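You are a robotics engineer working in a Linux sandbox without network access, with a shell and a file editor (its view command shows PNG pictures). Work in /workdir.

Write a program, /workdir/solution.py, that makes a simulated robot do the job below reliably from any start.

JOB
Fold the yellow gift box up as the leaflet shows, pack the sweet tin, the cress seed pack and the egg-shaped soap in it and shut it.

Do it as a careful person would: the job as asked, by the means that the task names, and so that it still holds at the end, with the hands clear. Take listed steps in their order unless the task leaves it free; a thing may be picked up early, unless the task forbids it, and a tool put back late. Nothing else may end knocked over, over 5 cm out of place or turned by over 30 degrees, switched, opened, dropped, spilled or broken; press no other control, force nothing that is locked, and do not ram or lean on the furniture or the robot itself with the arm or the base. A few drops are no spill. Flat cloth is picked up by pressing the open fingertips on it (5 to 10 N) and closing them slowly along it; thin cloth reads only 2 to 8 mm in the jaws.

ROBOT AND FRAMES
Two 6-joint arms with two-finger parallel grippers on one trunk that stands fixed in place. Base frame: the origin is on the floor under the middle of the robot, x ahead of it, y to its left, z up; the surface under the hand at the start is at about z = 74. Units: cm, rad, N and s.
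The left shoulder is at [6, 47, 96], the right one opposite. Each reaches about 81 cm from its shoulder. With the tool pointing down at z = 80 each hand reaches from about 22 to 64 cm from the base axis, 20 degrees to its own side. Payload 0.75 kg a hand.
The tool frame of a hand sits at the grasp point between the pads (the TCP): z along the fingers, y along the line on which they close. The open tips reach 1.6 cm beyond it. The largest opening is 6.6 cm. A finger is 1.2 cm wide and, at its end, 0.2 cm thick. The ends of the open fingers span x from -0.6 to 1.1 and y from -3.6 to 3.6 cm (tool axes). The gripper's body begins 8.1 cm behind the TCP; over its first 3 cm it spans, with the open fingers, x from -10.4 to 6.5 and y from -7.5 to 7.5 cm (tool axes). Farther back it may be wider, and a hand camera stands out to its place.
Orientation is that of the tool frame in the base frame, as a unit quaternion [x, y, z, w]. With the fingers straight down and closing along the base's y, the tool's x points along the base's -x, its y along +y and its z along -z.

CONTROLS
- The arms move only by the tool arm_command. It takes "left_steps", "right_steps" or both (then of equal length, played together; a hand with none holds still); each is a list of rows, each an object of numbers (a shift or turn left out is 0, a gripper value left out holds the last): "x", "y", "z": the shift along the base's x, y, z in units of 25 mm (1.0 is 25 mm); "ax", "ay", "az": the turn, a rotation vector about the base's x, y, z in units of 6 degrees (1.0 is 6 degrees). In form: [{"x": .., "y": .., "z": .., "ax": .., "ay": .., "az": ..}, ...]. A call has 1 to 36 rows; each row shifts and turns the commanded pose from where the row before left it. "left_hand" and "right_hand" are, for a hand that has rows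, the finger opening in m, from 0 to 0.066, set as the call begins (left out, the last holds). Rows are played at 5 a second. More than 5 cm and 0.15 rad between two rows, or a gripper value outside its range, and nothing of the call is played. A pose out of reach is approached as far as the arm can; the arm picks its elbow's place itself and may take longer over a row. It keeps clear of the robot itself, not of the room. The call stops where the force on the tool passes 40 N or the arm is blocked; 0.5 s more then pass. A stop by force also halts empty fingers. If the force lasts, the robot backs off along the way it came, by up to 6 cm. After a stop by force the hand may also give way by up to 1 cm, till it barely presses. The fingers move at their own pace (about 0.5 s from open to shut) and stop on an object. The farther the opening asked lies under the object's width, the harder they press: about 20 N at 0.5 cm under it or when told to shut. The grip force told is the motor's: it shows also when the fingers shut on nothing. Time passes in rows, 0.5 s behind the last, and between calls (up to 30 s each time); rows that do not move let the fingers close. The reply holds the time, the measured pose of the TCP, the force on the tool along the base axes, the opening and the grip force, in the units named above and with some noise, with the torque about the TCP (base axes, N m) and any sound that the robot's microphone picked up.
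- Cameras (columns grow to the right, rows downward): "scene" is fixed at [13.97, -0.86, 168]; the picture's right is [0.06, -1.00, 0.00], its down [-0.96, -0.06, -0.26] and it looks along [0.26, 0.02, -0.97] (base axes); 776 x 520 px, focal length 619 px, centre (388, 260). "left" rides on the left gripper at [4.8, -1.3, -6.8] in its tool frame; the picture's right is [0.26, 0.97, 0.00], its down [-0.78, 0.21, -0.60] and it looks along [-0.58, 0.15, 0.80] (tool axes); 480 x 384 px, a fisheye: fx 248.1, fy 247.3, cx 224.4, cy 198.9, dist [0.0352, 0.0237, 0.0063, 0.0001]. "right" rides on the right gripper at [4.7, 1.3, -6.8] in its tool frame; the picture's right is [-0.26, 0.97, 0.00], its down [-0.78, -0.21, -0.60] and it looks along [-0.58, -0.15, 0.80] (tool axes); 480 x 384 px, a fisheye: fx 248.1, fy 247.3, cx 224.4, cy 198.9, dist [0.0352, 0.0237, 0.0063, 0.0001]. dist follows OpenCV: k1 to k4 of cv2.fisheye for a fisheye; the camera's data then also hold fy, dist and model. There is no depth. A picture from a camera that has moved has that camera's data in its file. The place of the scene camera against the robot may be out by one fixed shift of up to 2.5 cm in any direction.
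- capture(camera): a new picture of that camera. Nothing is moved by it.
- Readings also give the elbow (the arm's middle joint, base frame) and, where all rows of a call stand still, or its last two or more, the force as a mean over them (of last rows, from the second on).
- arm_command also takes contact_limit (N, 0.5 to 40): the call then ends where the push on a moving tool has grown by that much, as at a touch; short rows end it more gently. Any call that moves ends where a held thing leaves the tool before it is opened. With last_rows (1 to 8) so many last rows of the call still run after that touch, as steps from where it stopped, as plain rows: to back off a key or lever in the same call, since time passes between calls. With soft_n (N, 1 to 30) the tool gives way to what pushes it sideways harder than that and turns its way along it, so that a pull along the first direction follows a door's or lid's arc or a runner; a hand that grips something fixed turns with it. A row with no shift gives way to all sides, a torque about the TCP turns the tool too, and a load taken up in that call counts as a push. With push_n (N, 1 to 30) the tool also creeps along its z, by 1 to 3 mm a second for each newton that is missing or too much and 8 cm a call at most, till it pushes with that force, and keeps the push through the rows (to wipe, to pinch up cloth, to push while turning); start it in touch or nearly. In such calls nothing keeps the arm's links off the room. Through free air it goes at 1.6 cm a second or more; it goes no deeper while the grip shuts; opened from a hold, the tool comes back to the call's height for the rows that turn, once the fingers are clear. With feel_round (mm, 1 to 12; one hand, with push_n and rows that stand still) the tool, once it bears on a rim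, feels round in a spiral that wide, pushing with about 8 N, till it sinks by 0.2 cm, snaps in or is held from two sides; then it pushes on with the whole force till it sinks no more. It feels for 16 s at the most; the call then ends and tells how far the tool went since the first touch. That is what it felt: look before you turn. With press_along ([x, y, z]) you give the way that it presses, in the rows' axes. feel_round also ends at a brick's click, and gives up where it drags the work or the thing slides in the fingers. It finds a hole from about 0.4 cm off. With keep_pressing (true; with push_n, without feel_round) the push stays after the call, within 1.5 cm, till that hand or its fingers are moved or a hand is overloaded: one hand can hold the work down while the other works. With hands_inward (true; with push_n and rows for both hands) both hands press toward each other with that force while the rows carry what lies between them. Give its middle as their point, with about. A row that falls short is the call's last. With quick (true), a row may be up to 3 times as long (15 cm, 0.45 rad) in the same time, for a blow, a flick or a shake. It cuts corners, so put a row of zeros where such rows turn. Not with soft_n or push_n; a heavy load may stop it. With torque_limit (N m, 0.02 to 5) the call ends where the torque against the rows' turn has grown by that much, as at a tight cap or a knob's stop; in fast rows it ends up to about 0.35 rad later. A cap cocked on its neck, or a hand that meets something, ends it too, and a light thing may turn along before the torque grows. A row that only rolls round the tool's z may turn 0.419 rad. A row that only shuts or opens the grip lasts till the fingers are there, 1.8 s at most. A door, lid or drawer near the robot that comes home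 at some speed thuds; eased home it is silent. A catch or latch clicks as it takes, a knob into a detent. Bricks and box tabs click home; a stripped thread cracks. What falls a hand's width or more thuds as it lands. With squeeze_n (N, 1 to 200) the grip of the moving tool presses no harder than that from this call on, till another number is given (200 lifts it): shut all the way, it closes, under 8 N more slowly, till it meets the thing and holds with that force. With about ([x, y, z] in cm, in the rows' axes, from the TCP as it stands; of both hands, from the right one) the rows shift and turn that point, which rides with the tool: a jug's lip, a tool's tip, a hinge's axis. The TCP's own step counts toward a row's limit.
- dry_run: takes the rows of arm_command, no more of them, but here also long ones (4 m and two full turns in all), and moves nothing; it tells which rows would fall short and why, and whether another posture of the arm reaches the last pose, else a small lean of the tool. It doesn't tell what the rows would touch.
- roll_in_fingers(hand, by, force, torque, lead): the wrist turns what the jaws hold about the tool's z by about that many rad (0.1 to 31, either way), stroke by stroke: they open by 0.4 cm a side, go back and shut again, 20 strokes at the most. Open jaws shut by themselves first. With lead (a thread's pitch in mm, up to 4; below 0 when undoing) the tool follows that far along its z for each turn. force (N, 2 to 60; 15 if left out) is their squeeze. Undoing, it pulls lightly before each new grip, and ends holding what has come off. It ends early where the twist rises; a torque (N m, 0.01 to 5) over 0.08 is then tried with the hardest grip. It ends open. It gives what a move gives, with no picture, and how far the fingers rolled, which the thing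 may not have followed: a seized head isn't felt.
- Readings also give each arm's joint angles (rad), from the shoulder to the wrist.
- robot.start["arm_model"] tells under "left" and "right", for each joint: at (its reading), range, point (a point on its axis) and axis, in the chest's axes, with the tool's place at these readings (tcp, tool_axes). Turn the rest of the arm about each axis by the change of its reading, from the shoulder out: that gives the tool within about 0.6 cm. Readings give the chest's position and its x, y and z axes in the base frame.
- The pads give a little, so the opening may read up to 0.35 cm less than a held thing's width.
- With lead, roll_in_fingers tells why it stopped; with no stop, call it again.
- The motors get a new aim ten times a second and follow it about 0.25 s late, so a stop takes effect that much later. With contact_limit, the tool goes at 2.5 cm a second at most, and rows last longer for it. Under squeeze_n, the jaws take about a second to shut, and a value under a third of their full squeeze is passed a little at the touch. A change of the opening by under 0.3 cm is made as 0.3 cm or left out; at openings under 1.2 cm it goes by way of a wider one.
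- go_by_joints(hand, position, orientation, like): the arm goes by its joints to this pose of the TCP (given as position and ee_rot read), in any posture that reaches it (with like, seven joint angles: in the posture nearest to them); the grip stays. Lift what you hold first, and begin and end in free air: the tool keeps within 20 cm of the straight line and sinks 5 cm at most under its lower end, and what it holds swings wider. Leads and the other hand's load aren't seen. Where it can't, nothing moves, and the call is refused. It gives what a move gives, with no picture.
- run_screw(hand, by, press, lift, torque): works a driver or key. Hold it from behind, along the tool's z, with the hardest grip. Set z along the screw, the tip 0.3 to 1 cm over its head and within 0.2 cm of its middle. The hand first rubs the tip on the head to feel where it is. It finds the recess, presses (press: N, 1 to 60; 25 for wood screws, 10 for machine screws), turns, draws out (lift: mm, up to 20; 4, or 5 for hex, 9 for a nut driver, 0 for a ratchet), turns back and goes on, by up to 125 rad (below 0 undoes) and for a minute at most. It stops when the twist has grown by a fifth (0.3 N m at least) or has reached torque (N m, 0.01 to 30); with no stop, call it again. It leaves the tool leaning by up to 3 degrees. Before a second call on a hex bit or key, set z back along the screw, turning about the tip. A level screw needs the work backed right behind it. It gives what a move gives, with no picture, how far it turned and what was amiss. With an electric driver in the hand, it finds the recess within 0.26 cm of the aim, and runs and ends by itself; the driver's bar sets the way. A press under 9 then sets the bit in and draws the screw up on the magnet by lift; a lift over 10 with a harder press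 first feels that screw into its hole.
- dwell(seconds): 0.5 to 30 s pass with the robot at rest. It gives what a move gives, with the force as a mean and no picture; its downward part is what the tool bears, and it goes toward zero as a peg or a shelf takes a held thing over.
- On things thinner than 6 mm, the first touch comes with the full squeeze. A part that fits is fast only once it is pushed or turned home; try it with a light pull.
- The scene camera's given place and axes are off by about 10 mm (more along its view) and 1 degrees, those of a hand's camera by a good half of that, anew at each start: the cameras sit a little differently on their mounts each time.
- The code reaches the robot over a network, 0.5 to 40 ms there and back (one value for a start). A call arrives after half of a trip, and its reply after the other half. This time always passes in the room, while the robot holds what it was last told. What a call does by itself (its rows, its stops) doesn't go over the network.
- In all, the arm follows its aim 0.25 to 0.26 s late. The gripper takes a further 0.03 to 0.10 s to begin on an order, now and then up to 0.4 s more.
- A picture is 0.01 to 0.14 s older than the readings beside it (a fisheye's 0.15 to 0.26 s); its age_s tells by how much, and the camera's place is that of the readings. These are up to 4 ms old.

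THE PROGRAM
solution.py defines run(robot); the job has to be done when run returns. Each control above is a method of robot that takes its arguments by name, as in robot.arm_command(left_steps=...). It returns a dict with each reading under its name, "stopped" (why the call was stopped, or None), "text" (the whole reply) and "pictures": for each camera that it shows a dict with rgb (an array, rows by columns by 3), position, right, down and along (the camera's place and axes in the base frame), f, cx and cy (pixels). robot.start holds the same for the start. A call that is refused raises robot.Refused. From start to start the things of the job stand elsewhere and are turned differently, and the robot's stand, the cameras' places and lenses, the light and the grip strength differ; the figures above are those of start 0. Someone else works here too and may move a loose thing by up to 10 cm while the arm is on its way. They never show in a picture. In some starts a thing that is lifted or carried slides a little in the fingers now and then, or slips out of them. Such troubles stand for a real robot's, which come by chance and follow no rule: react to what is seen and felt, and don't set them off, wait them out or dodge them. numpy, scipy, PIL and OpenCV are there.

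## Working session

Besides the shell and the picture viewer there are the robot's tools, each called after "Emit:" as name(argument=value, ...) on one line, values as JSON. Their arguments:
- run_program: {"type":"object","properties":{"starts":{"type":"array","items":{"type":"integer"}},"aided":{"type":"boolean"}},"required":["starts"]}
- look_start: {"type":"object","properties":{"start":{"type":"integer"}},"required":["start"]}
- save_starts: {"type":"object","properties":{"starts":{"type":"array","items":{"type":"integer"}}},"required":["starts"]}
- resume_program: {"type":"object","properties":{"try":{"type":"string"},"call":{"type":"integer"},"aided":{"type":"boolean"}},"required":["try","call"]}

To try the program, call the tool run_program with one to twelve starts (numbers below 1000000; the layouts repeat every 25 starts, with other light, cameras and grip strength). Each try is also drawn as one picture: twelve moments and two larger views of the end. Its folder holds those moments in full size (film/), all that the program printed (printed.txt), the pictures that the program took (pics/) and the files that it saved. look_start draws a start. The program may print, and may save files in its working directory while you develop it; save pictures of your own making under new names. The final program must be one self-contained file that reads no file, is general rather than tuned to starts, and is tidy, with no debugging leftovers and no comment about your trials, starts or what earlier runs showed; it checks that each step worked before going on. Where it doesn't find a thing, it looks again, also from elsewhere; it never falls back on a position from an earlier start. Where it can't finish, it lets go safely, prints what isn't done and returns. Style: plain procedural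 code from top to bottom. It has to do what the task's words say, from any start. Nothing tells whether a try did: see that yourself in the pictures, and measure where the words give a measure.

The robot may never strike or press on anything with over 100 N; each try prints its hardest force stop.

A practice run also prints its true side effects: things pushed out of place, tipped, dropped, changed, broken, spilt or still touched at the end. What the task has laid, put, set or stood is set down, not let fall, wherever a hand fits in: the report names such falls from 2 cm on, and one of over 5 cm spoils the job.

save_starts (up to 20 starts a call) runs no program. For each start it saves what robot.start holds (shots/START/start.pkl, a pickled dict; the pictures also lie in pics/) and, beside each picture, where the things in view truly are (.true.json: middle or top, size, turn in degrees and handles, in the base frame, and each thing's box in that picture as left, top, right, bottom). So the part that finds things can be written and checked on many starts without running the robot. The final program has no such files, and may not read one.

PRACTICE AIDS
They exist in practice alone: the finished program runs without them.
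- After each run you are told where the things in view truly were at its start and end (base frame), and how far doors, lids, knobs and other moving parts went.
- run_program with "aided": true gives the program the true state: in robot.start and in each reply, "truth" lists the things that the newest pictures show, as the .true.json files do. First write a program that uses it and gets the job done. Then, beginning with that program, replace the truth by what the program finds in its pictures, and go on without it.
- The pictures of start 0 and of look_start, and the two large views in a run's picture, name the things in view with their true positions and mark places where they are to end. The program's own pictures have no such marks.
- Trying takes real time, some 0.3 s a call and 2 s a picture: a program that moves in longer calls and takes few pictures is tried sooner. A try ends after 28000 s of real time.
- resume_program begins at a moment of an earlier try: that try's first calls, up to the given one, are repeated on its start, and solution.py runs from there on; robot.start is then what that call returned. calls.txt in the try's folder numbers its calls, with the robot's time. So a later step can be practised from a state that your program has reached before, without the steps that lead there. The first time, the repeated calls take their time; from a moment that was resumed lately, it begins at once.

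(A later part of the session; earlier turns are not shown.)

View /workdir/pics/m1.png

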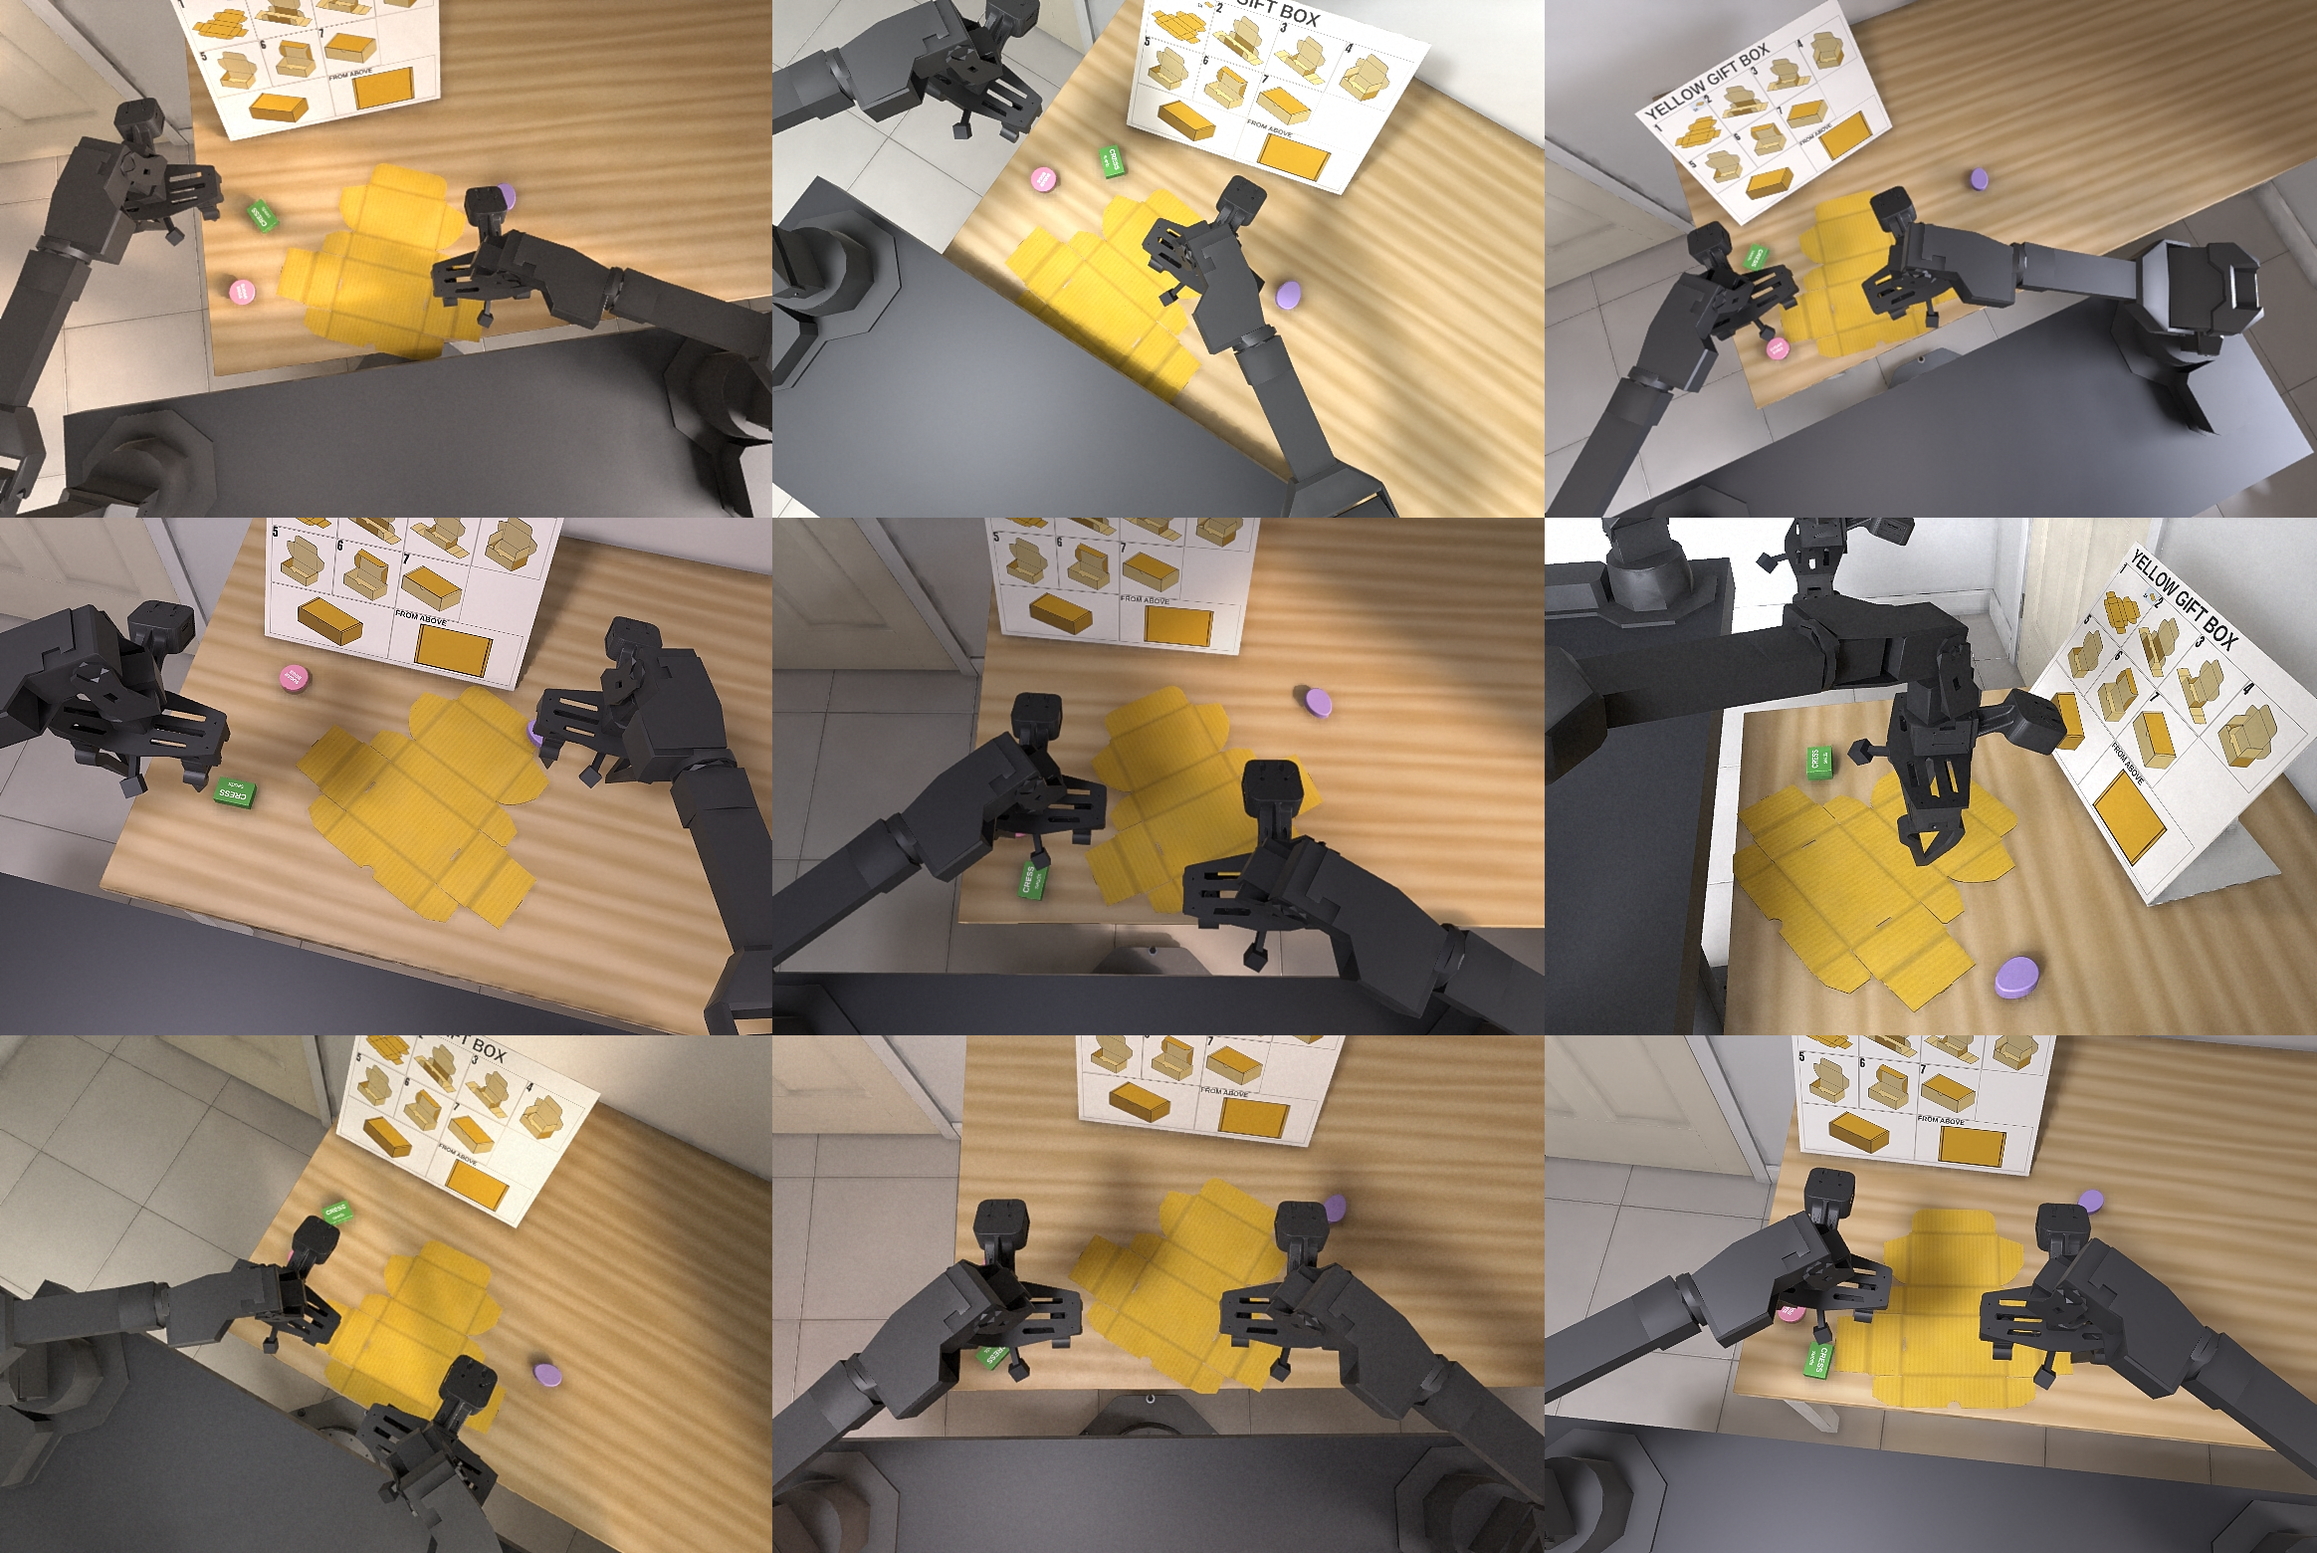

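```bash
cd /workdir; python3 -c "
from PIL import Image
a=Image.open('shots/8/pics/000_scene.png').crop((50,0,380,290)).resize((1320,1160),Image.LANCZOS)
a.save('pics/leaf.png')
a=Image.open('shots/7/pics/000_scene.png').crop((490,0,776,290)).resize((1144,1160),Image.LANCZOS)
a.save('pics/leaf2.png')
"
cat > t2.py <<'E'
import json,pickle,numpy as np,glob,os,collections
P=collections.defaultdict(lambda:collections.defaultdict(list))
for s in range(25):
    T={}
    for c in ['scene','left','right']:
        for t in json.load(open(f'shots/{s}/pics/000_{c}.true.json'))['things']: T[t['name']]=t
    b=T['yellow gift box']; a=np.radians(b['yaw']); R=np.array([[np.cos(a),-np.sin(a),0],[np.sin(a),np.cos(a),0],[0,0,1]]); c=np.array(b['centre'])
    for n,t in T.items():
        if 'pivot' in t:
            for k in ['centre','pivot']: P[n][k].append(R.T@(np.array(t[k])-c))
            P[n]['axis'].append(R.T@np.array(t['axis']))
            P[n]['so'].append(t['shut_open']); P[n]['now'].append([t['now']])
            if 'handles' in t: P[n]['h'].append(R.T@(np.array(t['handles'][0])-c))
        elif 'top' in t: P[n]['top'].append(R.T@(np.array(t['top'])-c))
for n in sorted(P): print(n,{k:np.round(np.mean(v,0),2).tolist() for k,v in P[n].items()}, len(P[n]['now']), np.max(P[n]['now']) if P[n]['now'] else '')
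E
python3 t2.py; python3 -c "import mujoco" ; python3 -c "
import pkgutil; print([m.name for m in pkgutil.iter_modules() if 'site-packages' in str(m.module_finder)])"; which gcc g++ cc
```

```text
yellow gift box back wall {'centre': [0.02, 7.72, 0.0], 'pivot': [-0.01, 5.11, 0.0], 'axis': [1.0, -0.0, 0.0], 'so': [90.0, 0.0], 'now': [0.0]} 20 -0.0
yellow gift box front wall {'centre': [-0.01, -7.66, 0.0], 'pivot': [-0.02, -5.11, 0.0], 'axis': [-1.0, 0.0, 0.0], 'so': [90.0, 0.0], 'now': [0.0]} 18 0.0
yellow gift box inside {'top': [-0.01, 0.4, 0.1]} 0 
yellow gift box left back ear {'centre': [-10.56, 7.5, 0.0], 'pivot': [-8.37, 7.74, 0.0], 'axis': [-0.0, 1.0, 0.0], 'so': [90.0, 0.0], 'now': [0.0], 'h': [-12.25, 7.14, 0.0]} 16 0.0
yellow gift box left front ear {'centre': [-10.54, -7.54, 0.0], 'pivot': [-8.34, -7.75, 0.0], 'axis': [-0.0, 1.0, 0.0], 'so': [90.0, 0.0], 'now': [0.0], 'h': [-12.25, -7.14, 0.0]} 16 -0.0
yellow gift box left inner wall {'centre': [-16.8, 0.03, 0.0], 'pivot': [-14.27, 0.01, 0.0], 'axis': [0.0, 1.0, 0.0], 'so': [90.0, 0.0], 'now': [0.0], 'h': [-18.58, 0.02, 0.0]} 22 -0.0
yellow gift box left lid wing {'centre': [-9.7, 15.43, 0.0], 'pivot': [-7.8, 15.22, 0.0], 'axis': [-0.0, 1.0, 0.0], 'so': [90.0, 0.0], 'now': [0.0], 'h': [-11.38, 16.48, 0.0]} 11 0.0
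yellow gift box left outer wall {'centre': [-11.21, 0.0, 0.0], 'pivot': [-8.58, 0.01, 0.0], 'axis': [-0.0, 1.0, 0.0], 'so': [90.0, 0.0], 'now': [0.0]} 19 -0.0
yellow gift box left wall top {'centre': [-14.04, 0.0, 0.0], 'pivot': [-13.79, 0.01, 0.0], 'axis': [0.0, 1.0, 0.0], 'so': [90.0, 0.0], 'now': [0.0]} 21 -0.0
yellow gift box lid {'centre': [-0.0, 15.31, 0.0], 'pivot': [-0.02, 10.29, 0.0], 'axis': [1.0, -0.0, 0.0], 'so': [90.0, 0.0], 'now': [0.0]} 9 -0.0
yellow gift box right back ear {'centre': [10.54, 7.52, 0.0], 'pivot': [8.35, 7.74, 0.0], 'axis': [-0.0, -1.0, 0.0], 'so': [90.0, 0.0], 'now': [0.0], 'h': [12.24, 7.13, 0.0]} 18 0.0
yellow gift box right front ear {'centre': [10.51, -7.54, 0.0], 'pivot': [8.32, -7.75, 0.0], 'axis': [-0.0, -1.0, 0.0], 'so': [90.0, 0.0], 'now': [0.0], 'h': [12.22, -7.16, 0.0]} 22 -0.0
yellow gift box right inner wall {'centre': [16.77, -0.01, 0.0], 'pivot': [14.24, -0.01, 0.0], 'axis': [-0.0, -1.0, 0.0], 'so': [90.0, 0.0], 'now': [0.0], 'h': [18.58, -0.03, 0.0]} 21 -0.0
yellow gift box right lid wing {'centre': [9.68, 15.42, 0.0], 'pivot': [7.78, 15.17, 0.0], 'axis': [-0.0, -1.0, 0.0], 'so': [90.0, 0.0], 'now': [0.0], 'h': [11.38, 16.49, 0.0]} 12 0.0
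yellow gift box right outer wall {'centre': [11.18, -0.0, 0.0], 'pivot': [8.56, -0.01, 0.0], 'axis': [-0.0, -1.0, 0.0], 'so': [90.0, 0.0], 'now': [0.0]} 23 -0.0
yellow gift box right wall top {'centre': [14.01, -0.0, 0.0], 'pivot': [13.75, -0.01, 0.0], 'axis': [-0.0, -1.0, 0.0], 'so': [90.0, 0.0], 'now': [0.0]} 22 -0.0
yellow gift box tuck flap {'centre': [0.0, 22.54, 0.0], 'pivot': [0.01, 20.26, 0.0], 'axis': [1.0, -0.0, 0.0], 'so': [90.0, 0.0], 'now': [0.0], 'h': [0.01, 24.06, 0.0]} 5 -0.0
['OpenGL', 'PIL', 'absl', 'etils', 'fsspec', 'glfw', 'importlib_resources', 'mujoco', 'numpy', 'scipy', 'typing_extensions', 'zipp']which: no gcc in (/usr/local/sbin:/usr/local/bin:/usr/sbin:/usr/bin:/sbin:/bin)
which: no g++ in (/usr/local/sbin:/usr/local/bin:/usr/sbin:/usr/bin:/sbin:/bin)
which: no cc in (/usr/local/sbin:/usr/local/bin:/usr/sbin:/usr/bin:/sbin:/bin)
```

View /workdir/pics/leaf.png

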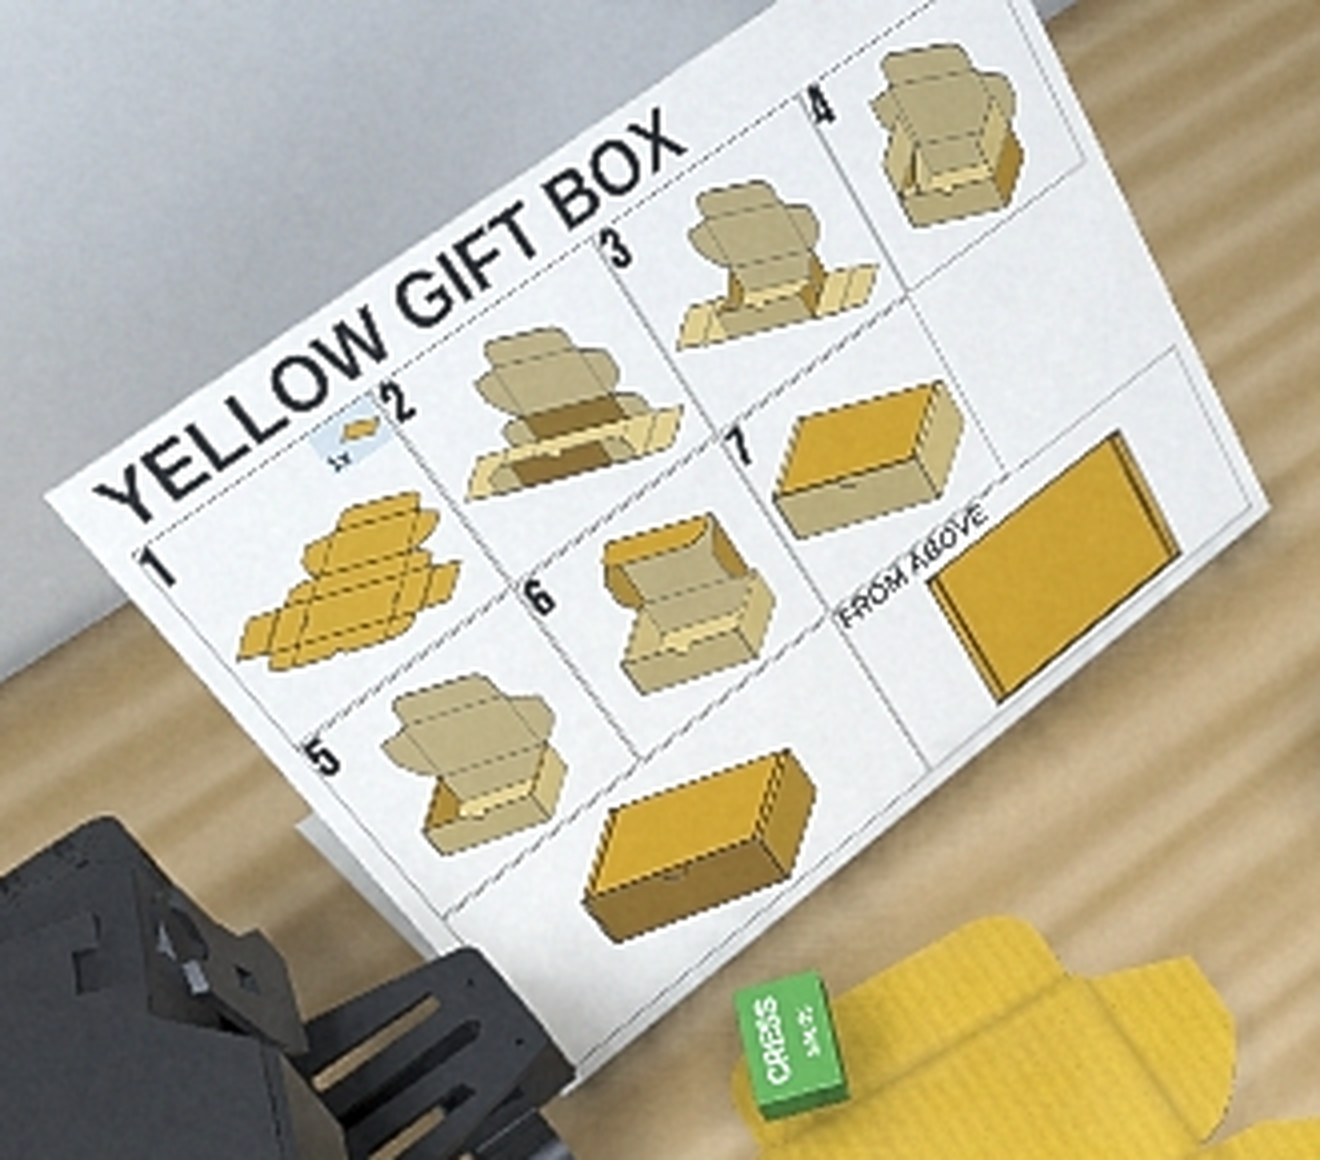

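Emit:
run_program(starts=[17], aided=true)

```text
start 17: the program ran to its end; ended at 15 s after 19 calls; force stops 0; side effects: none; picture: runs/004_start17/film.png
truly, at the start (base frame, cm): yellow gift box middle [36.4, -0.5, 74.1], turned -85.0 degrees; sweet tin middle [39.4, 26.7, 74.9], turned -29.0 degrees; yellow gift box inside top [36.8, -0.5, 74.2], turned -85.0 degrees; cress seed pack middle [31.3, 20.9, 74.9], turned 175.0 degrees; egg-shaped soap middle [64.7, -22.3, 74.9], turned 48.0 degrees; yellow gift box left inner wall middle [34.9, 16.2, 74.1], turned to -0.0 degrees (shut 90.0, open 0.0); yellow gift box left wall top middle [35.1, 13.5, 74.1], turned to -0.0 degrees (shut 90.0, open 0.0); yellow gift box left outer wall middle [35.4, 10.7, 74.1], turned to -0.0 degrees (shut 90.0, open 0.0); yellow gift box left front ear middle [27.9, 9.3, 74.1], turned to -0.0 degrees (shut 90.0, open 0.0); yellow gift box left back ear middle [42.9, 10.7, 74.1], turned to 0.0 degrees (shut 90.0, open 0.0); yellow gift box right front ear middle [29.8, -11.7, 74.1], turned to -0.0 degrees (shut 90.0, open 0.0); yellow gift box front wall middle [28.7, -1.2, 74.1], turned to 0.0 degrees (shut 90.0, open 0.0); yellow gift box right outer wall middle [37.4, -11.6, 74.1], turned to -0.0 degrees (shut 90.0, open 0.0); yellow gift box right wall top middle [37.6, -14.5, 74.1], turned to -0.0 degrees (shut 90.0, open 0.0); yellow gift box right inner wall middle [37.9, -17.2, 74.1], turned to -0.0 degrees (shut 90.0, open 0.0); yellow gift box left lid wing middle [50.9, 10.5, 74.1], turned to 0.0 degrees (shut 90.0, open 0.0)
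truly, at the end (base frame, cm): yellow gift box middle [36.4, -0.5, 74.1], turned -85.0 degrees; sweet tin middle [39.4, 26.7, 74.9], turned -29.0 degrees; yellow gift box inside top [36.8, -0.5, 74.2], turned -85.0 degrees; cress seed pack middle [31.3, 20.9, 74.9], turned 175.0 degrees; egg-shaped soap middle [64.7, -22.3, 74.9], turned 48.0 degrees; yellow gift box left inner wall middle [34.9, 16.2, 74.1], turned to -0.0 degrees (shut 90.0, open 0.0); yellow gift box left wall top middle [35.1, 13.5, 74.1], turned to -0.0 degrees (shut 90.0, open 0.0); yellow gift box left outer wall middle [35.4, 10.7, 74.1], turned to -0.0 degrees (shut 90.0, open 0.0); yellow gift box left front ear middle [27.9, 9.3, 74.1], turned to -0.0 degrees (shut 90.0, open 0.0); yellow gift box left back ear middle [42.9, 10.7, 74.1], turned to 0.0 degrees (shut 90.0, open 0.0); yellow gift box right front ear middle [29.8, -11.7, 74.1], turned to -0.0 degrees (shut 90.0, open 0.0); yellow gift box front wall middle [28.7, -1.2, 74.1], turned to 0.0 degrees (shut 90.0, open 0.0); yellow gift box right outer wall middle [37.4, -11.6, 74.1], turned to -0.0 degrees (shut 90.0, open 0.0); yellow gift box right wall top middle [37.6, -14.5, 74.1], turned to -0.0 degrees (shut 90.0, open 0.0); yellow gift box right inner wall middle [37.9, -17.2, 74.1], turned to -0.0 degrees (shut 90.0, open 0.0); yellow gift box left lid wing middle [50.9, 10.5, 74.1], turned to 0.0 degrees (shut 90.0, open 0.0)
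truly, parts that move: yellow gift box left inner wall turns from 90 (shut) to 0 (open) degrees: -0 at the start, -0 to -0 on the way, -0 at the end; yellow gift box left wall top turns from 90 (shut) to 0 (open) degrees: -0 at the start, -0 to -0 on the way, -0 at the end; yellow gift box left outer wall turns from 90 (shut) to 0 (open) degrees: -0 at the start, -0 to -0 on the way, -0 at the end; yellow gift box left front ear turns from 90 (shut) to 0 (open) degrees: -0 at the start, -0 to -0 on the way, -0 at the end; yellow gift box left back ear turns from 90 (shut) to 0 (open) degrees: 0 at the start, 0 to 0 on the way, 0 at the end; yellow gift box right front ear turns from 90 (shut) to 0 (open) degrees: -0 at the start, -0 to -0 on the way, -0 at the end; yellow gift box front wall turns from 90 (shut) to 0 (open) degrees: 0 at the start, 0 to 0 on the way, 0 at the end; yellow gift box right outer wall turns from 90 (shut) to 0 (open) degrees: -0 at the start, -0 to -0 on the way, -0 at the end
 20.9, 74.9], 'size': [5.5, 3.6, 1.8], 'yaw': 175.0, 'tilt': 0, 'foot_top_z': [74.0, 75.8]}, {'name': 'egg-shaped soap', 'centre': [64.7, -22.3, 74.9], 'size': [4.0, 5.4, 1.8], 'yaw': 48.0, 'tilt': 0, 'foot_top_z': [74.0, 75.8]}, {'name': 'yellow gift box left inner wall', 'centre': [34.9, 16.2, 74.1], 'handles': [[34.7, 18.0, 74.1]], 'moves': 'turns', 'axis': [1.0, 0.09, 0.0], 'pivot': [35.1, 13.7, 74.1], 'now': -0.0, 'shut_open': [90.0, 0.0]}, {'name': 'yellow gift box left wall top', 'centre': [35.1, 13.5, 74.1], 'moves': 'turns', 'axis': [1.0, 0.09, 0.0], 'pivot': [35.1, 13.2, 74.1], 'now': -0.0, 'shut_open': [90.0, 0.0]}, {'name': 'yellow gift box left outer wall', 'centre': [35.4, 10.7, 74.1], 'moves': 'turns', 'axis': [1.0, 0.09, 0.0], 'pivot': [35.6, 8.0, 74.1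], 'now': -0.0, 'shut_open': [90.0, 0.0]}, {'name': 'yellow gift box left front ear', 'centre': [27.9, 9.3, 74.1], 'handles': [[28.2, 11.1, 74.1]], 'moves': 'turns', 'axis': [1.0, 0.09, 0.0], 'pivot': [27.9, 7.1, 74.1], 'now': -0.0, 'shut_open': [90.0, 0.0]}, {'name': 'yellow gift box left back ear', 'centre': [42.9, 10.7, 74.1], 'handles': [[42.4, 12.3, 74.1]], 'moves': 'turns', 'axis': [1.0, 0.09, 0.0], 'pivot': [43.3, 8.5, 74.1], 'now': 0.0, 'shut_open': [90.0, 0.0]}, {'name': 'yellow gift box right front ear', 'centre': [29.8, -11.7, 74.1], 'handles': [[30.3, -13.3, 74.1]], 'moves': 'turns', 'axis': [-1.0, -0.09, 0.0], 'pivot': [29.4, -9.5, 74.1], 'now': -0.0, 'shut_open': [90.0, 0.0]}, {'name': 'yellow gift box front wall', 'centre': [28.7, -1.2, 74.1], 'moves': 'turns', 'axis': [-0.09, 1.0, 0.0], 'pivot': [31.3, -1.0, 74.1], 'now': 0.0, 'shut_open': [90.0, 0.0]}, {'name': 'yellow gift box right outer wall', 'centre': [37.4, -11.6, 74.1], 'moves': 'turns', 'axis': [-1.0, -0.09, 0.0], 'pivot': [37.1, -9.0, 74.1], 'now': -0.0, 'shut_open': [90.0, 0.0]}, {'name': 'yellow gift box right wall top', 'centre': [37.6, -14.5, 74.1], 'moves': 'turns', 'axis': [-1.0, -0.09, 0.0], 'pivot': [37.6, -14.2, 74.1], 'now': -0.0, 'shut_open': [90.0, 0.0]}, {'name': 'yellow gift box right inner wall', 'centre': [37.9, -17.2, 74.1], 'handles': [[38.0, -19.0, 74.1]], 'moves': 'turns', 'axis': [-1.0, -0.09, 0.0], 'pivot': [37.6, -14.7, 74.1], 'now': -0.0, 'shut_open': [90.0, 0.0]}, {'name': 'yellow gift box left lid wing', 'centre': [50.9, 10.5, 74.1], 'handles': [[51.8, 12.3, 74.1]], 'moves': 'turns', 'axis': [1.0, 0.09, 0.0], 'pivot': [50.8, 8.6, 74.1], 'now': 0.0, 'shut_open': [90.0, 0.0]}], 'pictures': {}}
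```

```bash
cd /workdir; ls -R runs/004_start17 | head -40; cut -c1-420 runs/004_start17/printed.txt; cat runs/004_start17/calls.txt | cut -c1-200 | head
```

```text
runs/004_start17:
calls.txt
film
film.png
pics
printed.txt
solution.py

runs/004_start17/film:
00_0s.png
01_0s.png
02_4s.png
03_4s.png
04_4s.png
05_9s.png
06_9s.png
07_15s.png
08_15s.png
09_15s.png
10_15s.png
11_15s.png

runs/004_start17/pics:
000_left.json
000_left.png
000_right.json
000_right.png
000_scene.json
000_scene.png
005_scene.json
005_scene.png
/workdir/runs/004_start17 ['.link', 'solution.py', 'printed.txt', 'pics']
start 0.0 None ['scene', 'right', 'left']
    left [31.46, 16.21, 103.14] [0.001, 1.0, 0.008, -0.007] [-0.3, 0.4, -0.4] 6.59 [0.88, 0.154, 0.0, 1.471, 0.002, 1.539, 0.876]
    right [27.52, -8.78, 106.47] [-0.003, 1.0, -0.01, -0.005] [0.9, 0.5, -0.4] 6.59 [1.058, 0.297, 0.0, 1.157, 0.0, 1.709, 1.049]
[{'name': 'yellow gift box', 'centre': [36.4, -0.5, 74.1], 'size': [17.1, 10.2, 0.2], 'yaw': -85.0, 'tilt': 0, 'foot_top_z': [74.0, 74.2]}, {'name': 'sweet tin', 'centre': [39.4, 26.7, 74.9], 'size': [4.6, 4.6, 1.9], 'yaw': -29.0, 'tilt': 0, 'foot_top_z': [74.0, 75.9]}, {'name': 'yellow gift box inside', 'top': [36.8, -0.5, 74.2], 'size': [13.2, 7.6], 'yaw': -85.0}, {'name': 'cress seed pack', 'centre': [31.3, 20.9, 
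out 2.1 None []
    left [31.48, 35.95, 103.56] [0.0, 1.0, 0.003, -0.01] [6.0, -2.9, 2.0] 6.59 [0.407, -0.251, 0.0, 1.922, 0.003, 1.491, 0.405]
    right [27.63, -28.6, 106.88] [-0.003, 1.0, -0.006, -0.006] [5.4, 5.1, 4.1] 6.59 [0.707, -0.237, 0.0, 1.798, -0.002, 1.599, 0.7]
time: 2.1
left_position: [31.48, 35.95, 103.56]
left_ee_rot: [0.0, 1.0, 0.003, -0.01]
left_wrist_force: [6.0, -2.9, 2.0]
left_ft_torque: [-0.13, -0.02, 0.13]
left_width: 6.59
left_finger_force: 0.1
left_joint angles: [0.407, -0.251, 0.0, 1.922, 0.003, 1.491, 0.405]
left_elbow: [4.5, 47.69, 126.49]
right_position: [27.63, -28.6, 106.88]
right_ee_rot: [-0.003, 1.0, -0.006, -0.006]
right_wrist_force: [5.4, 5.1, 4.1]
right_ft_torque: [-0.08, 0.05, -0.11]
right_width: 6.59
right_finger_force: 0.0
right_joint angles: [0.707, -0.237, 0.0, 1.798, -0.002, 1.599, 0.7]
right_elbow: [5.1, -47.81, 126.6]
left joints allow a turn about the tool's z of: [3.316, -2.618]
right joints allow a turn about the tool's z of: [2.269, -3.665]
chest position: [0.0, -0.01, 96.01]
chest axes: [[1.0, 0.0, 0.0], [0.0, 1.0, 0.0], [0.0, 0.0, 1.0]]
0.9693560600280762 dict_keys(['stopped', 'text', 'time', 'left_position', 'left_ee_rot', 'left_wrist_force', 'left_ft_torque', 'left_width', 'left_finger_force', 'left_joint angles', 'left_elbow', 'right_position', 'right_ee_rot', 'right_wrist_force', 'right_ft_torque', 'right_width', 'right_finger_force', 'right_joint angles', 'right_elbow', "left joints allow a turn about the tool's z of", "right joints allow a tur
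still 2.9 None []
    left [31.44, 35.97, 103.56] [0.0, 1.0, 0.003, -0.01] [6.4, -4.3, 3.0] 6.59 [0.407, -0.251, 0.0, 1.923, 0.003, 1.492, 0.405]
    right [27.6, -28.63, 106.85] [-0.003, 1.0, -0.007, -0.006] [5.1, 6.3, 3.8] 6.59 [0.705, -0.237, 0.0, 1.799, -0.002, 1.599, 0.7]
1.3301098346710205
still 3.6 None []
    left [31.44, 35.97, 103.55] [0.0, 1.0, 0.003, -0.01] [6.4, -4.3, 1.8] 6.59 [0.407, -0.251, 0.0, 1.923, 0.003, 1.492, 0.405]
    right [27.6, -28.64, 106.84] [-0.003, 1.0, -0.007, -0.006] [5.7, 6.3, 3.5] 6.59 [0.705, -0.237, 0.0, 1.801, -0.002, 1.599, 0.7]
1.6548116207122803
still 4.3 None []
    left [31.43, 35.98, 103.55] [0.0, 1.0, 0.003, -0.01] [7.1, -3.5, 1.4] 6.59 [0.407, -0.251, 0.0, 1.923, 0.003, 1.492, 0.403]
    right [27.59, -28.65, 106.84] [-0.004, 1.0, -0.007, -0.006] [4.5, 4.6, 1.3] 6.59 [0.705, -0.237, 0.0, 1.801, -0.002, 1.599, 0.698]
2.0349879264831543
taken dict_keys(['stopped', 'text', 'taken', 'truth', 'pictures']) 2.7727420330047607
[{'name': 'yellow gift box', 'centre': [36.4, -0.5, 74.1], 'size': [17.1, 10.2, 0.2], 'yaw': -85.0, 'tilt': 0, 'foot_top_z': [74.0, 74.2]}, {'name': 'sweet tin', 'centre': [39.4, 26.7, 74.9], 'size': [4.6, 4.6, 1.9], 'yaw': -29.0, 'tilt': 0, 'foot_top_z': [74.0, 75.9]}, {'name': 'yellow gift box inside', 'top': [36.8, -0.5, 74.2], 'size': [13.2, 7.6], 'yaw': -85.0}, {'name': 'cress seed pack', 'centre': [31.3, 20.9, 
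small 5.1 None []
    left [31.43, 35.99, 103.42] [0.001, 1.0, 0.003, -0.01] [6.0, -3.4, 2.8] 6.59 [0.405, -0.251, 0.0, 1.929, 0.003, 1.487, 0.401]
    right [27.63, -28.73, 106.83] [-0.004, 1.0, -0.007, -0.007] [3.0, 3.9, 0.9] 6.59 [0.702, -0.239, 0.0, 1.801, -0.002, 1.599, 0.693]
small 5.8 None []
    left [31.44, 36.02, 103.19] [0.001, 1.0, 0.002, -0.01] [5.4, -4.5, 2.7] 6.59 [0.405, -0.251, 0.0, 1.936, 0.003, 1.478, 0.401]
    right [27.77, -28.9, 106.83] [-0.004, 1.0, -0.006, -0.007] [0.0, 1.7, -0.8] 6.59 [0.695, -0.239, 0.0, 1.801, -0.002, 1.599, 0.686]
small 6.5 None []
    left [31.43, 36.02, 103.04] [0.001, 1.0, 0.002, -0.01] [3.4, -2.8, 3.5] 6.59 [0.405, -0.251, 0.0, 1.941, 0.003, 1.473, 0.401]
    right [27.82, -28.9, 106.83] [-0.005, 1.0, -0.006, -0.006] [-3.1, 0.2, 0.0] 6.59 [0.695, -0.239, 0.0, 1.801, -0.002, 1.595, 0.684]
small 7.2 None []
    left [31.46, 36.0, 102.81] [0.001, 1.0, 0.002, -0.009] [5.0, -2.5, 3.7] 6.59 [0.405, -0.251, 0.0, 1.948, 0.003, 1.463, 0.401]
    right [27.86, -28.88, 106.8] [-0.005, 1.0, -0.006, -0.006] [-6.8, -3.7, -4.7] 6.59 [0.693, -0.236, 0.0, 1.799, -0.002, 1.595, 0.682]
small 7.9 None []
    left [31.46, 36.04, 102.73] [0.001, 1.0, 0.001, -0.008] [4.0, -2.6, 4.0] 6.59 [0.405, -0.251, 0.0, 1.951, 0.003, 1.459, 0.401]
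    right [28.2, -28.91, 106.74] [-0.004, 1.0, -0.007, -0.007] [-5.7, -3.8, -4.9] 6.59 [0.684, -0.227, 0.0, 1.794, -0.002, 1.595, 0.675]
small 8.7 None []
    left [31.43, 36.06, 102.44] [0.001, 1.0, 0.002, -0.008] [2.5, -2.9, 2.9] 6.59 [0.403, -0.251, 0.0, 1.96, 0.003, 1.449, 0.4]
    right [28.3, -28.87, 106.7] [-0.004, 1.0, -0.007, -0.008] [-7.2, -3.1, -4.7] 6.59 [0.684, -0.223, 0.0, 1.791, -0.002, 1.595, 0.674]
smallback 9.4 None []
    left [31.36, 36.1, 102.43] [0.001, 1.0, 0.002, -0.01] [1.2, -1.8, 0.8] 6.59 [0.403, -0.251, 0.0, 1.962, 0.003, 1.452, 0.4]
    right [28.32, -28.85, 106.71] [-0.004, 1.0, -0.007, -0.007] [-1.3, -0.6, -0.9] 6.59 [0.684, -0.223, 0.0, 1.791, -0.002, 1.595, 0.675]
smallback 10.2 None []
    left [31.23, 36.16, 102.44] [0.001, 1.0, 0.004, -0.012] [-1.4, -0.5, -2.8] 6.59 [0.403, -0.251, 0.0, 1.96, 0.003, 1.459, 0.4]
    right [28.32, -28.84, 106.71] [-0.004, 1.0, -0.007, -0.007] [3.1, 2.1, 0.7] 6.59 [0.684, -0.223, 0.0, 1.791, -0.002, 1.595, 0.675]
smallback 10.9 None []
    left [31.23, 36.2, 102.49] [0.001, 1.0, 0.004, -0.013] [-1.6, 0.6, -4.9] 6.59 [0.403, -0.253, 0.0, 1.96, 0.002, 1.463, 0.4]
    right [28.31, -28.84, 106.74] [-0.004, 1.0, -0.006, -0.007] [7.4, 5.2, 4.3] 6.59 [0.684, -0.223, 0.0, 1.791, -0.002, 1.595, 0.675]
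smallback 11.6 None []
    left [31.29, 36.17, 102.77] [0.001, 1.0, 0.005, -0.012] [-3.4, 1.2, -5.4] 6.59 [0.403, -0.253, 0.0, 1.95, 0.002, 1.471, 0.4]
    right [28.11, -28.85, 106.78] [-0.004, 1.0, -0.006, -0.006] [6.9, 4.8, 4.2] 6.59 [0.688, -0.23, 0.0, 1.794, -0.002, 1.595, 0.679]
smallback 12.4 None []
    left [31.24, 36.2, 102.89] [0.001, 1.0, 0.005, -0.013] [-1.5, 0.3, -4.6] 6.59 [0.403, -0.253, 0.0, 1.946, 0.002, 1.477, 0.4]
    right [27.9, -28.86, 106.76] [-0.004, 1.0, -0.006, -0.006] [7.1, 3.4, 3.2] 6.59 [0.693, -0.236, 0.0, 1.801, -0.002, 1.595, 0.682]
smallback 13.1 None []
    left [31.27, 36.2, 103.0] [0.001, 1.0, 0.005, -0.013] [-0.6, 1.0, -5.1] 6.59 [0.403, -0.253, 0.0, 1.943, 0.002, 1.48, 0.4]
    right [27.65, -28.88, 106.75] [-0.004, 1.0, -0.006, -0.006] [7.1, 4.7, 3.9] 6.59 [0.698, -0.243, 0.0, 1.808, -0.002, 1.595, 0.688]
in 15.2 None []
    left [31.18, 16.55, 103.19] [0.003, 1.0, 0.009, -0.007] [-4.7, 8.2, -4.0] 6.59 [0.88, 0.138, 0.0, 1.491, 0.0, 1.536, 0.874]
    right [27.71, -9.28, 106.42] [-0.005, 1.0, -0.009, -0.004] [-5.2, -10.9, -5.9] 6.59 [1.049, 0.284, 0.0, 1.178, 0.0, 1.7, 1.038]
{'stopped': None, 'text': 'left hand would fall short: row 2 (row 2: joint 2 at its end (1 is at the shoulder); short by 24.0 cm and 0.0 rad; no clear posture reaches the last pose from here)', 'left hand would fall short': 'row 2 (row 2: joint 2 at its end (1 is at the shoulder); short by 24.0 cm and 0.0 rad; no clear posture reaches the last pose from here)', 'truth': [{'name': 'yellow gift box', 'centre': [36.4, -
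1 2.1 s arm_command
2 2.9 s arm_command
3 3.6 s arm_command
4 4.3 s arm_command
5 4.3 s capture
6 5.1 s arm_command
7 5.8 s arm_command
8 6.5 s arm_command
9 7.2 s arm_command
10 7.9 s arm_command
```

```bash
mkdir -p /workdir/src; cd /workdir; cat > src/base0.py <<'E'
import numpy as np, cv2, pickle, time
from scipy.spatial.transform import Rotation as Rot, Slerp
HANDS=('left','right')
S={}
LOG=[]
def unit(v):
    v=np.asarray(v,float); return v/np.linalg.norm(v)
def init(robot):
    S['robot']=robot; r=robot.start
    if 'left_position' not in r: r=robot.dwell(seconds=0.5)
    S['r']=r
    S['cmd']={h:read(h) for h in HANDS}
def read(h):
    r=S['r']; return np.array(r[h+'_position'],float), Rot.from_quat(r[h+'_ee_rot']).as_matrix()
def frame(z,x):
    z=unit(z); x=np.asarray(x,float); x=unit(x-z*(x@z)); return np.stack([x,np.cross(z,x),z],1)
def interp(a,b,n):
    rv=Rot.from_matrix(b[1]@a[1].T).as_rotvec()
    return [(a[0]+(b[0]-a[0])*t, Rot.from_rotvec(rv*t).as_matrix()@a[1]) for t in np.arange(1,n+1)/n]
def nrows(a,b,step,turn=0.12):
    return max(1,int(np.ceil(max(np.linalg.norm(b[0]-a[0])/step, Rot.from_matrix(b[1]@a[1].T).magnitude()/turn))))
def play(paths,grip=None,**kw):
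    n=max(len(p) for p in paths.values())
    paths={h:list(p)+[p[-1]]*(n-len(p)) for h,p in paths.items()}
    for i in range(0,n,36):
        a=dict(kw)
        for h,p in paths.items():
            rows=[]
            for q in p[i:i+36]:
                c=S['cmd'][h]; d=(q[0]-c[0])/2.5; w=np.degrees(Rot.from_matrix(q[1]@c[1].T).as_rotvec())/6
                rows.append(dict(zip(('x','y','z','ax','ay','az'),map(float,(*d,*w))))); S['cmd'][h]=q
            a[h+'_steps']=rows
            if grip and h in grip and i==0: a[h+'_hand']=grip[h]/100
        r=S['r']=S['robot'].arm_command(**a)
        LOG.append(dict(cmd=dict(S['cmd']),r={k:v for k,v in r.items() if k not in('pictures','text','truth')}))
        extra=[l for l in r['text'].split('\n') if not l.startswith(('time','left_','right_','left joints','right joints','chest'))]
        if extra: print('  >>',extra)
        if r['stopped']:
            for h in paths: S['cmd'][h]=read(h)
            return r
    return r
def go(step=3.0,grip=None,kw={},**goals):
    goals={h:(np.asarray(g[0],float),g[1]) for h,g in goals.items()}
    n=max(nrows(S['cmd'][h],g,step) for h,g in goals.items())
    return play({h:interp(S['cmd'][h],g,n) for h,g in goals.items()},grip,**kw)
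def tip(p,R): return np.asarray(p,float)-1.6*R[:,2],R
def tipnow(h):
    p,R=read(h); return p+1.6*R[:,2]
SHORT={'front wall':'F','back wall':'B','lid':'lid','tuck flap':'tuck'}
def snap(cam='scene',tag=''):
    r=S['robot'].capture(camera=cam)
    T={t['name']:t for t in r.get('truth',[])}
    LOG.append(dict(cam=cam,tag=tag,truth=T,pic=r['pictures'][cam],r={k:v for k,v in S['r'].items() if k not in('pictures','text','truth')}))
    b=T.get('yellow gift box')
    if b:
        a=np.radians(b['yaw']); S['O']=np.array(b['centre'])-[0,0,0.1]; S['B']=Rot.from_rotvec([0,0,a]).as_matrix()
    S['T']=T
    if tag:
        print(tag,f"t={S['r']['time']}",(b['centre'],b['yaw'],b['tilt']) if b else '',' '.join(f"{SHORT.get(n[16:]) or ''.join(w[0] for w in n[16:].split())}={t['now']:.0f}" for n,t in sorted(T.items()) if 'now' in t and abs(t['now'])>0.5))
    return r['pictures'][cam]
def W(u,v,w): return S['O']+S['B']@np.array([u,v,w],float)
def D(u,v,w): return S['B']@np.array([u,v,w],float)
def loc(p): return S['B'].T@(p-S['O'])
def st(tag=''):
    print(tag,*[f"{h[0]}: {np.round(loc(tipnow(h)),2)} F{np.round(S['B'].T@S['r'][h+'_wrist_force'])} w{S['r'][h+'_width']}" for h in HANDS])
def run(robot):
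    init(robot)
    try: main(robot)
    finally: pickle.dump((LOG,robot.start.get('arm_model')),open('log.pkl','wb'))
E
cat > src/e2.py <<'E'
def main(robot):
    down=frame([0,0,-1],[-1,0,0])
    go(left=([30,36,104],down),right=([30,-36,104],down))
    snap('scene','a')
    for h,sg in (('left',-1),('right',1)):
        for (u,v,w,tilt,roll) in [(10,0,16,0,0),(10,0,16,30,0),(10,0,16,30,60),(10,0,16,30,-60),(8,0,6,30,0),(14,0,3,30,0),(14,0,3,0,0),(8,-6,3,30,0),(8,8,3,30,0),(6,18,3,45,0),(0,-4,3,30,0),(0,0,8,50,0),(0,0,8,30,80),(0,0,8,30,-80),(14,0,8,0,90),(14,0,8,0,-90)]:
            t=np.radians(tilt)
            R=frame(D(-sg*np.sin(t),0,-np.cos(t)),D(sg,0,0))@Rot.from_rotvec([0,0,np.radians(roll)]).as_matrix()
            go(**{h:tip(W(sg*u,v,w),R)},grip={h:0 if w==8 else 6.6})
            robot.dwell(seconds=0.5)
            snap(h)
            if w==8: snap('scene')
        go(**{h:tip(W(sg*20,0,22),down)})
    # look at each other
    for roll in (0,90,180-10):
      for g in (6.6,0):
        RL=frame(D(1,0,-0.1),D(0,0,-1))@Rot.from_rotvec([0,0,np.radians(roll)]).as_matrix()
        RR=frame(D(-.5,0,-1),D(1,0,0))
        go(left=tip(W(2,0,14),RL),right=tip(W(3,0,20),RR),grip={'left':g,'right':6.6})
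        robot.dwell(seconds=0.5)
        snap('right'); snap('scene')
E
cat src/base0.py src/e2.py > solution.py
```

```text
(no output)
```

Emit:
run_program(starts=[17], aided=true)

```text
start 17: the program ran to its end; ended at 143 s after 134 calls; force stops 0; side effects: none; picture: runs/005_start17/film.png
truly, at the start (base frame, cm): yellow gift box middle [36.4, -0.5, 74.1], turned -85.0 degrees; sweet tin middle [39.4, 26.7, 74.9], turned -29.0 degrees; yellow gift box inside top [36.8, -0.5, 74.2], turned -85.0 degrees; cress seed pack middle [31.3, 20.9, 74.9], turned 175.0 degrees; egg-shaped soap middle [64.7, -22.3, 74.9], turned 48.0 degrees; yellow gift box left inner wall middle [34.9, 16.2, 74.1], turned to -0.0 degrees (shut 90.0, open 0.0); yellow gift box left wall top middle [35.1, 13.5, 74.1], turned to -0.0 degrees (shut 90.0, open 0.0); yellow gift box left outer wall middle [35.4, 10.7, 74.1], turned to -0.0 degrees (shut 90.0, open 0.0); yellow gift box left front ear middle [27.9, 9.3, 74.1], turned to -0.0 degrees (shut 90.0, open 0.0); yellow gift box left back ear middle [42.9, 10.7, 74.1], turned to 0.0 degrees (shut 90.0, open 0.0); yellow gift box right front ear middle [29.8, -11.7, 74.1], turned to -0.0 degrees (shut 90.0, open 0.0); yellow gift box front wall middle [28.7, -1.2, 74.1], turned to 0.0 degrees (shut 90.0, open 0.0); yellow gift box right outer wall middle [37.4, -11.6, 74.1], turned to -0.0 degrees (shut 90.0, open 0.0); yellow gift box right wall top middle [37.6, -14.5, 74.1], turned to -0.0 degrees (shut 90.0, open 0.0); yellow gift box right inner wall middle [37.9, -17.2, 74.1], turned to -0.0 degrees (shut 90.0, open 0.0); yellow gift box left lid wing middle [50.9, 10.5, 74.1], turned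 to 0.0 degrees (shut 90.0, open 0.0)
truly, at the end (base frame, cm): yellow gift box middle [34.4, -2.1, 74.1], turned -81.0 degrees; sweet tin middle [39.4, 26.7, 74.9], turned -29.0 degrees; yellow gift box inside top [34.8, -2.0, 74.2], turned -81.0 degrees; cress seed pack middle [31.3, 20.9, 74.9], turned 175.0 degrees; egg-shaped soap middle [64.7, -22.3, 74.9], turned 48.0 degrees; yellow gift box right inner wall middle [36.9, -18.7, 74.1], turned to 0.0 degrees (shut 90.0, open 0.0); yellow gift box right wall top middle [36.5, -15.9, 74.1], turned to 0.0 degrees (shut 90.0, open 0.0); yellow gift box right outer wall middle [36.1, -13.1, 74.1], turned to -0.0 degrees (shut 90.0, open 0.0); yellow gift box right front ear middle [28.5, -13.6, 74.1], turned to 0.0 degrees (shut 90.0, open 0.0); yellow gift box right back ear middle [43.4, -11.4, 74.1], turned to 0.0 degrees (shut 90.0, open 0.0); yellow gift box right lid wing middle [51.1, -9.3, 74.1], turned to 0.1 degrees (shut 90.0, open 0.0); yellow gift box front wall middle [26.8, -3.2, 74.1], turned to -0.0 degrees (shut 90.0, open 0.0); yellow gift box back wall middle [42.0, -0.9, 74.1], turned to 0.0 degrees (shut 90.0, open 0.0); yellow gift box left inner wall middle [31.9, 14.5, 74.1], turned to 0.0 degrees (shut 90.0, open 0.0); yellow gift box left wall top middle [32.3, 11.8, 74.1], turned to 0.0 degrees (shut 90.0, open 0.0); yellow gift box left outer wall middle [32.7, 9.0, 74.1], turned to -0.0 degrees (shut 90.0, open 0.0)
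truly, parts that move: yellow gift box left inner wall turns from 90 (shut) to 0 (open) degrees: -0 at the start, -0 to -0 on the way, 0 at the end; yellow gift box left wall top turns from 90 (shut) to 0 (open) degrees: -0 at the start, -0 to -0 on the way, 0 at the end; yellow gift box left outer wall turns from 90 (shut) to 0 (open) degrees: -0 at the start, -0 to -0 on the way, -0 at the end; yellow gift box left front ear turns from 90 (shut) to 0 (open) degrees: -0 at the start, -0 to -0 on the way, 0 at the end; yellow gift box left back ear turns from 90 (shut) to 0 (open) degrees: 0 at the start, 0 to 0.2 on the way, 0.2 at the end; yellow gift box right front ear turns from 90 (shut) to 0 (open) degrees: -0 at the start, -0 to -0 on the way, 0 at the end; yellow gift box front wall turns from 90 (shut) to 0 (open) degrees: 0 at the start, 0 to 0 on the way, -0 at the end; yellow gift box right outer wall turns from 90 (shut) to 0 (open) degrees: -0 at the start, -0 to -0 on the way, -0 at the end
a t=2.6 ([36.4, -0.5, 74.1], -85.0, 0) 
  >> ['right hand out of reach, approached as far as the arm can: row 6 (row 6: joint 6 at its end (1 is at the shoulder); short by 0.7 cm and 0.105 rad)']
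  >> ['right hand out of reach, approached as far as the arm can: row 1 (row 1: joint 6 at its end (1 is at the shoulder); short by 0.7 cm and 0.087 rad)']
  >> ["left hand out of reach, approached as far as the arm can: row 6 (row 6: the arm would meet the robot's body; short by 0.0 cm and 0.052 rad)"]
  >> ['the left forearm leant on something, up to 10 N']
```

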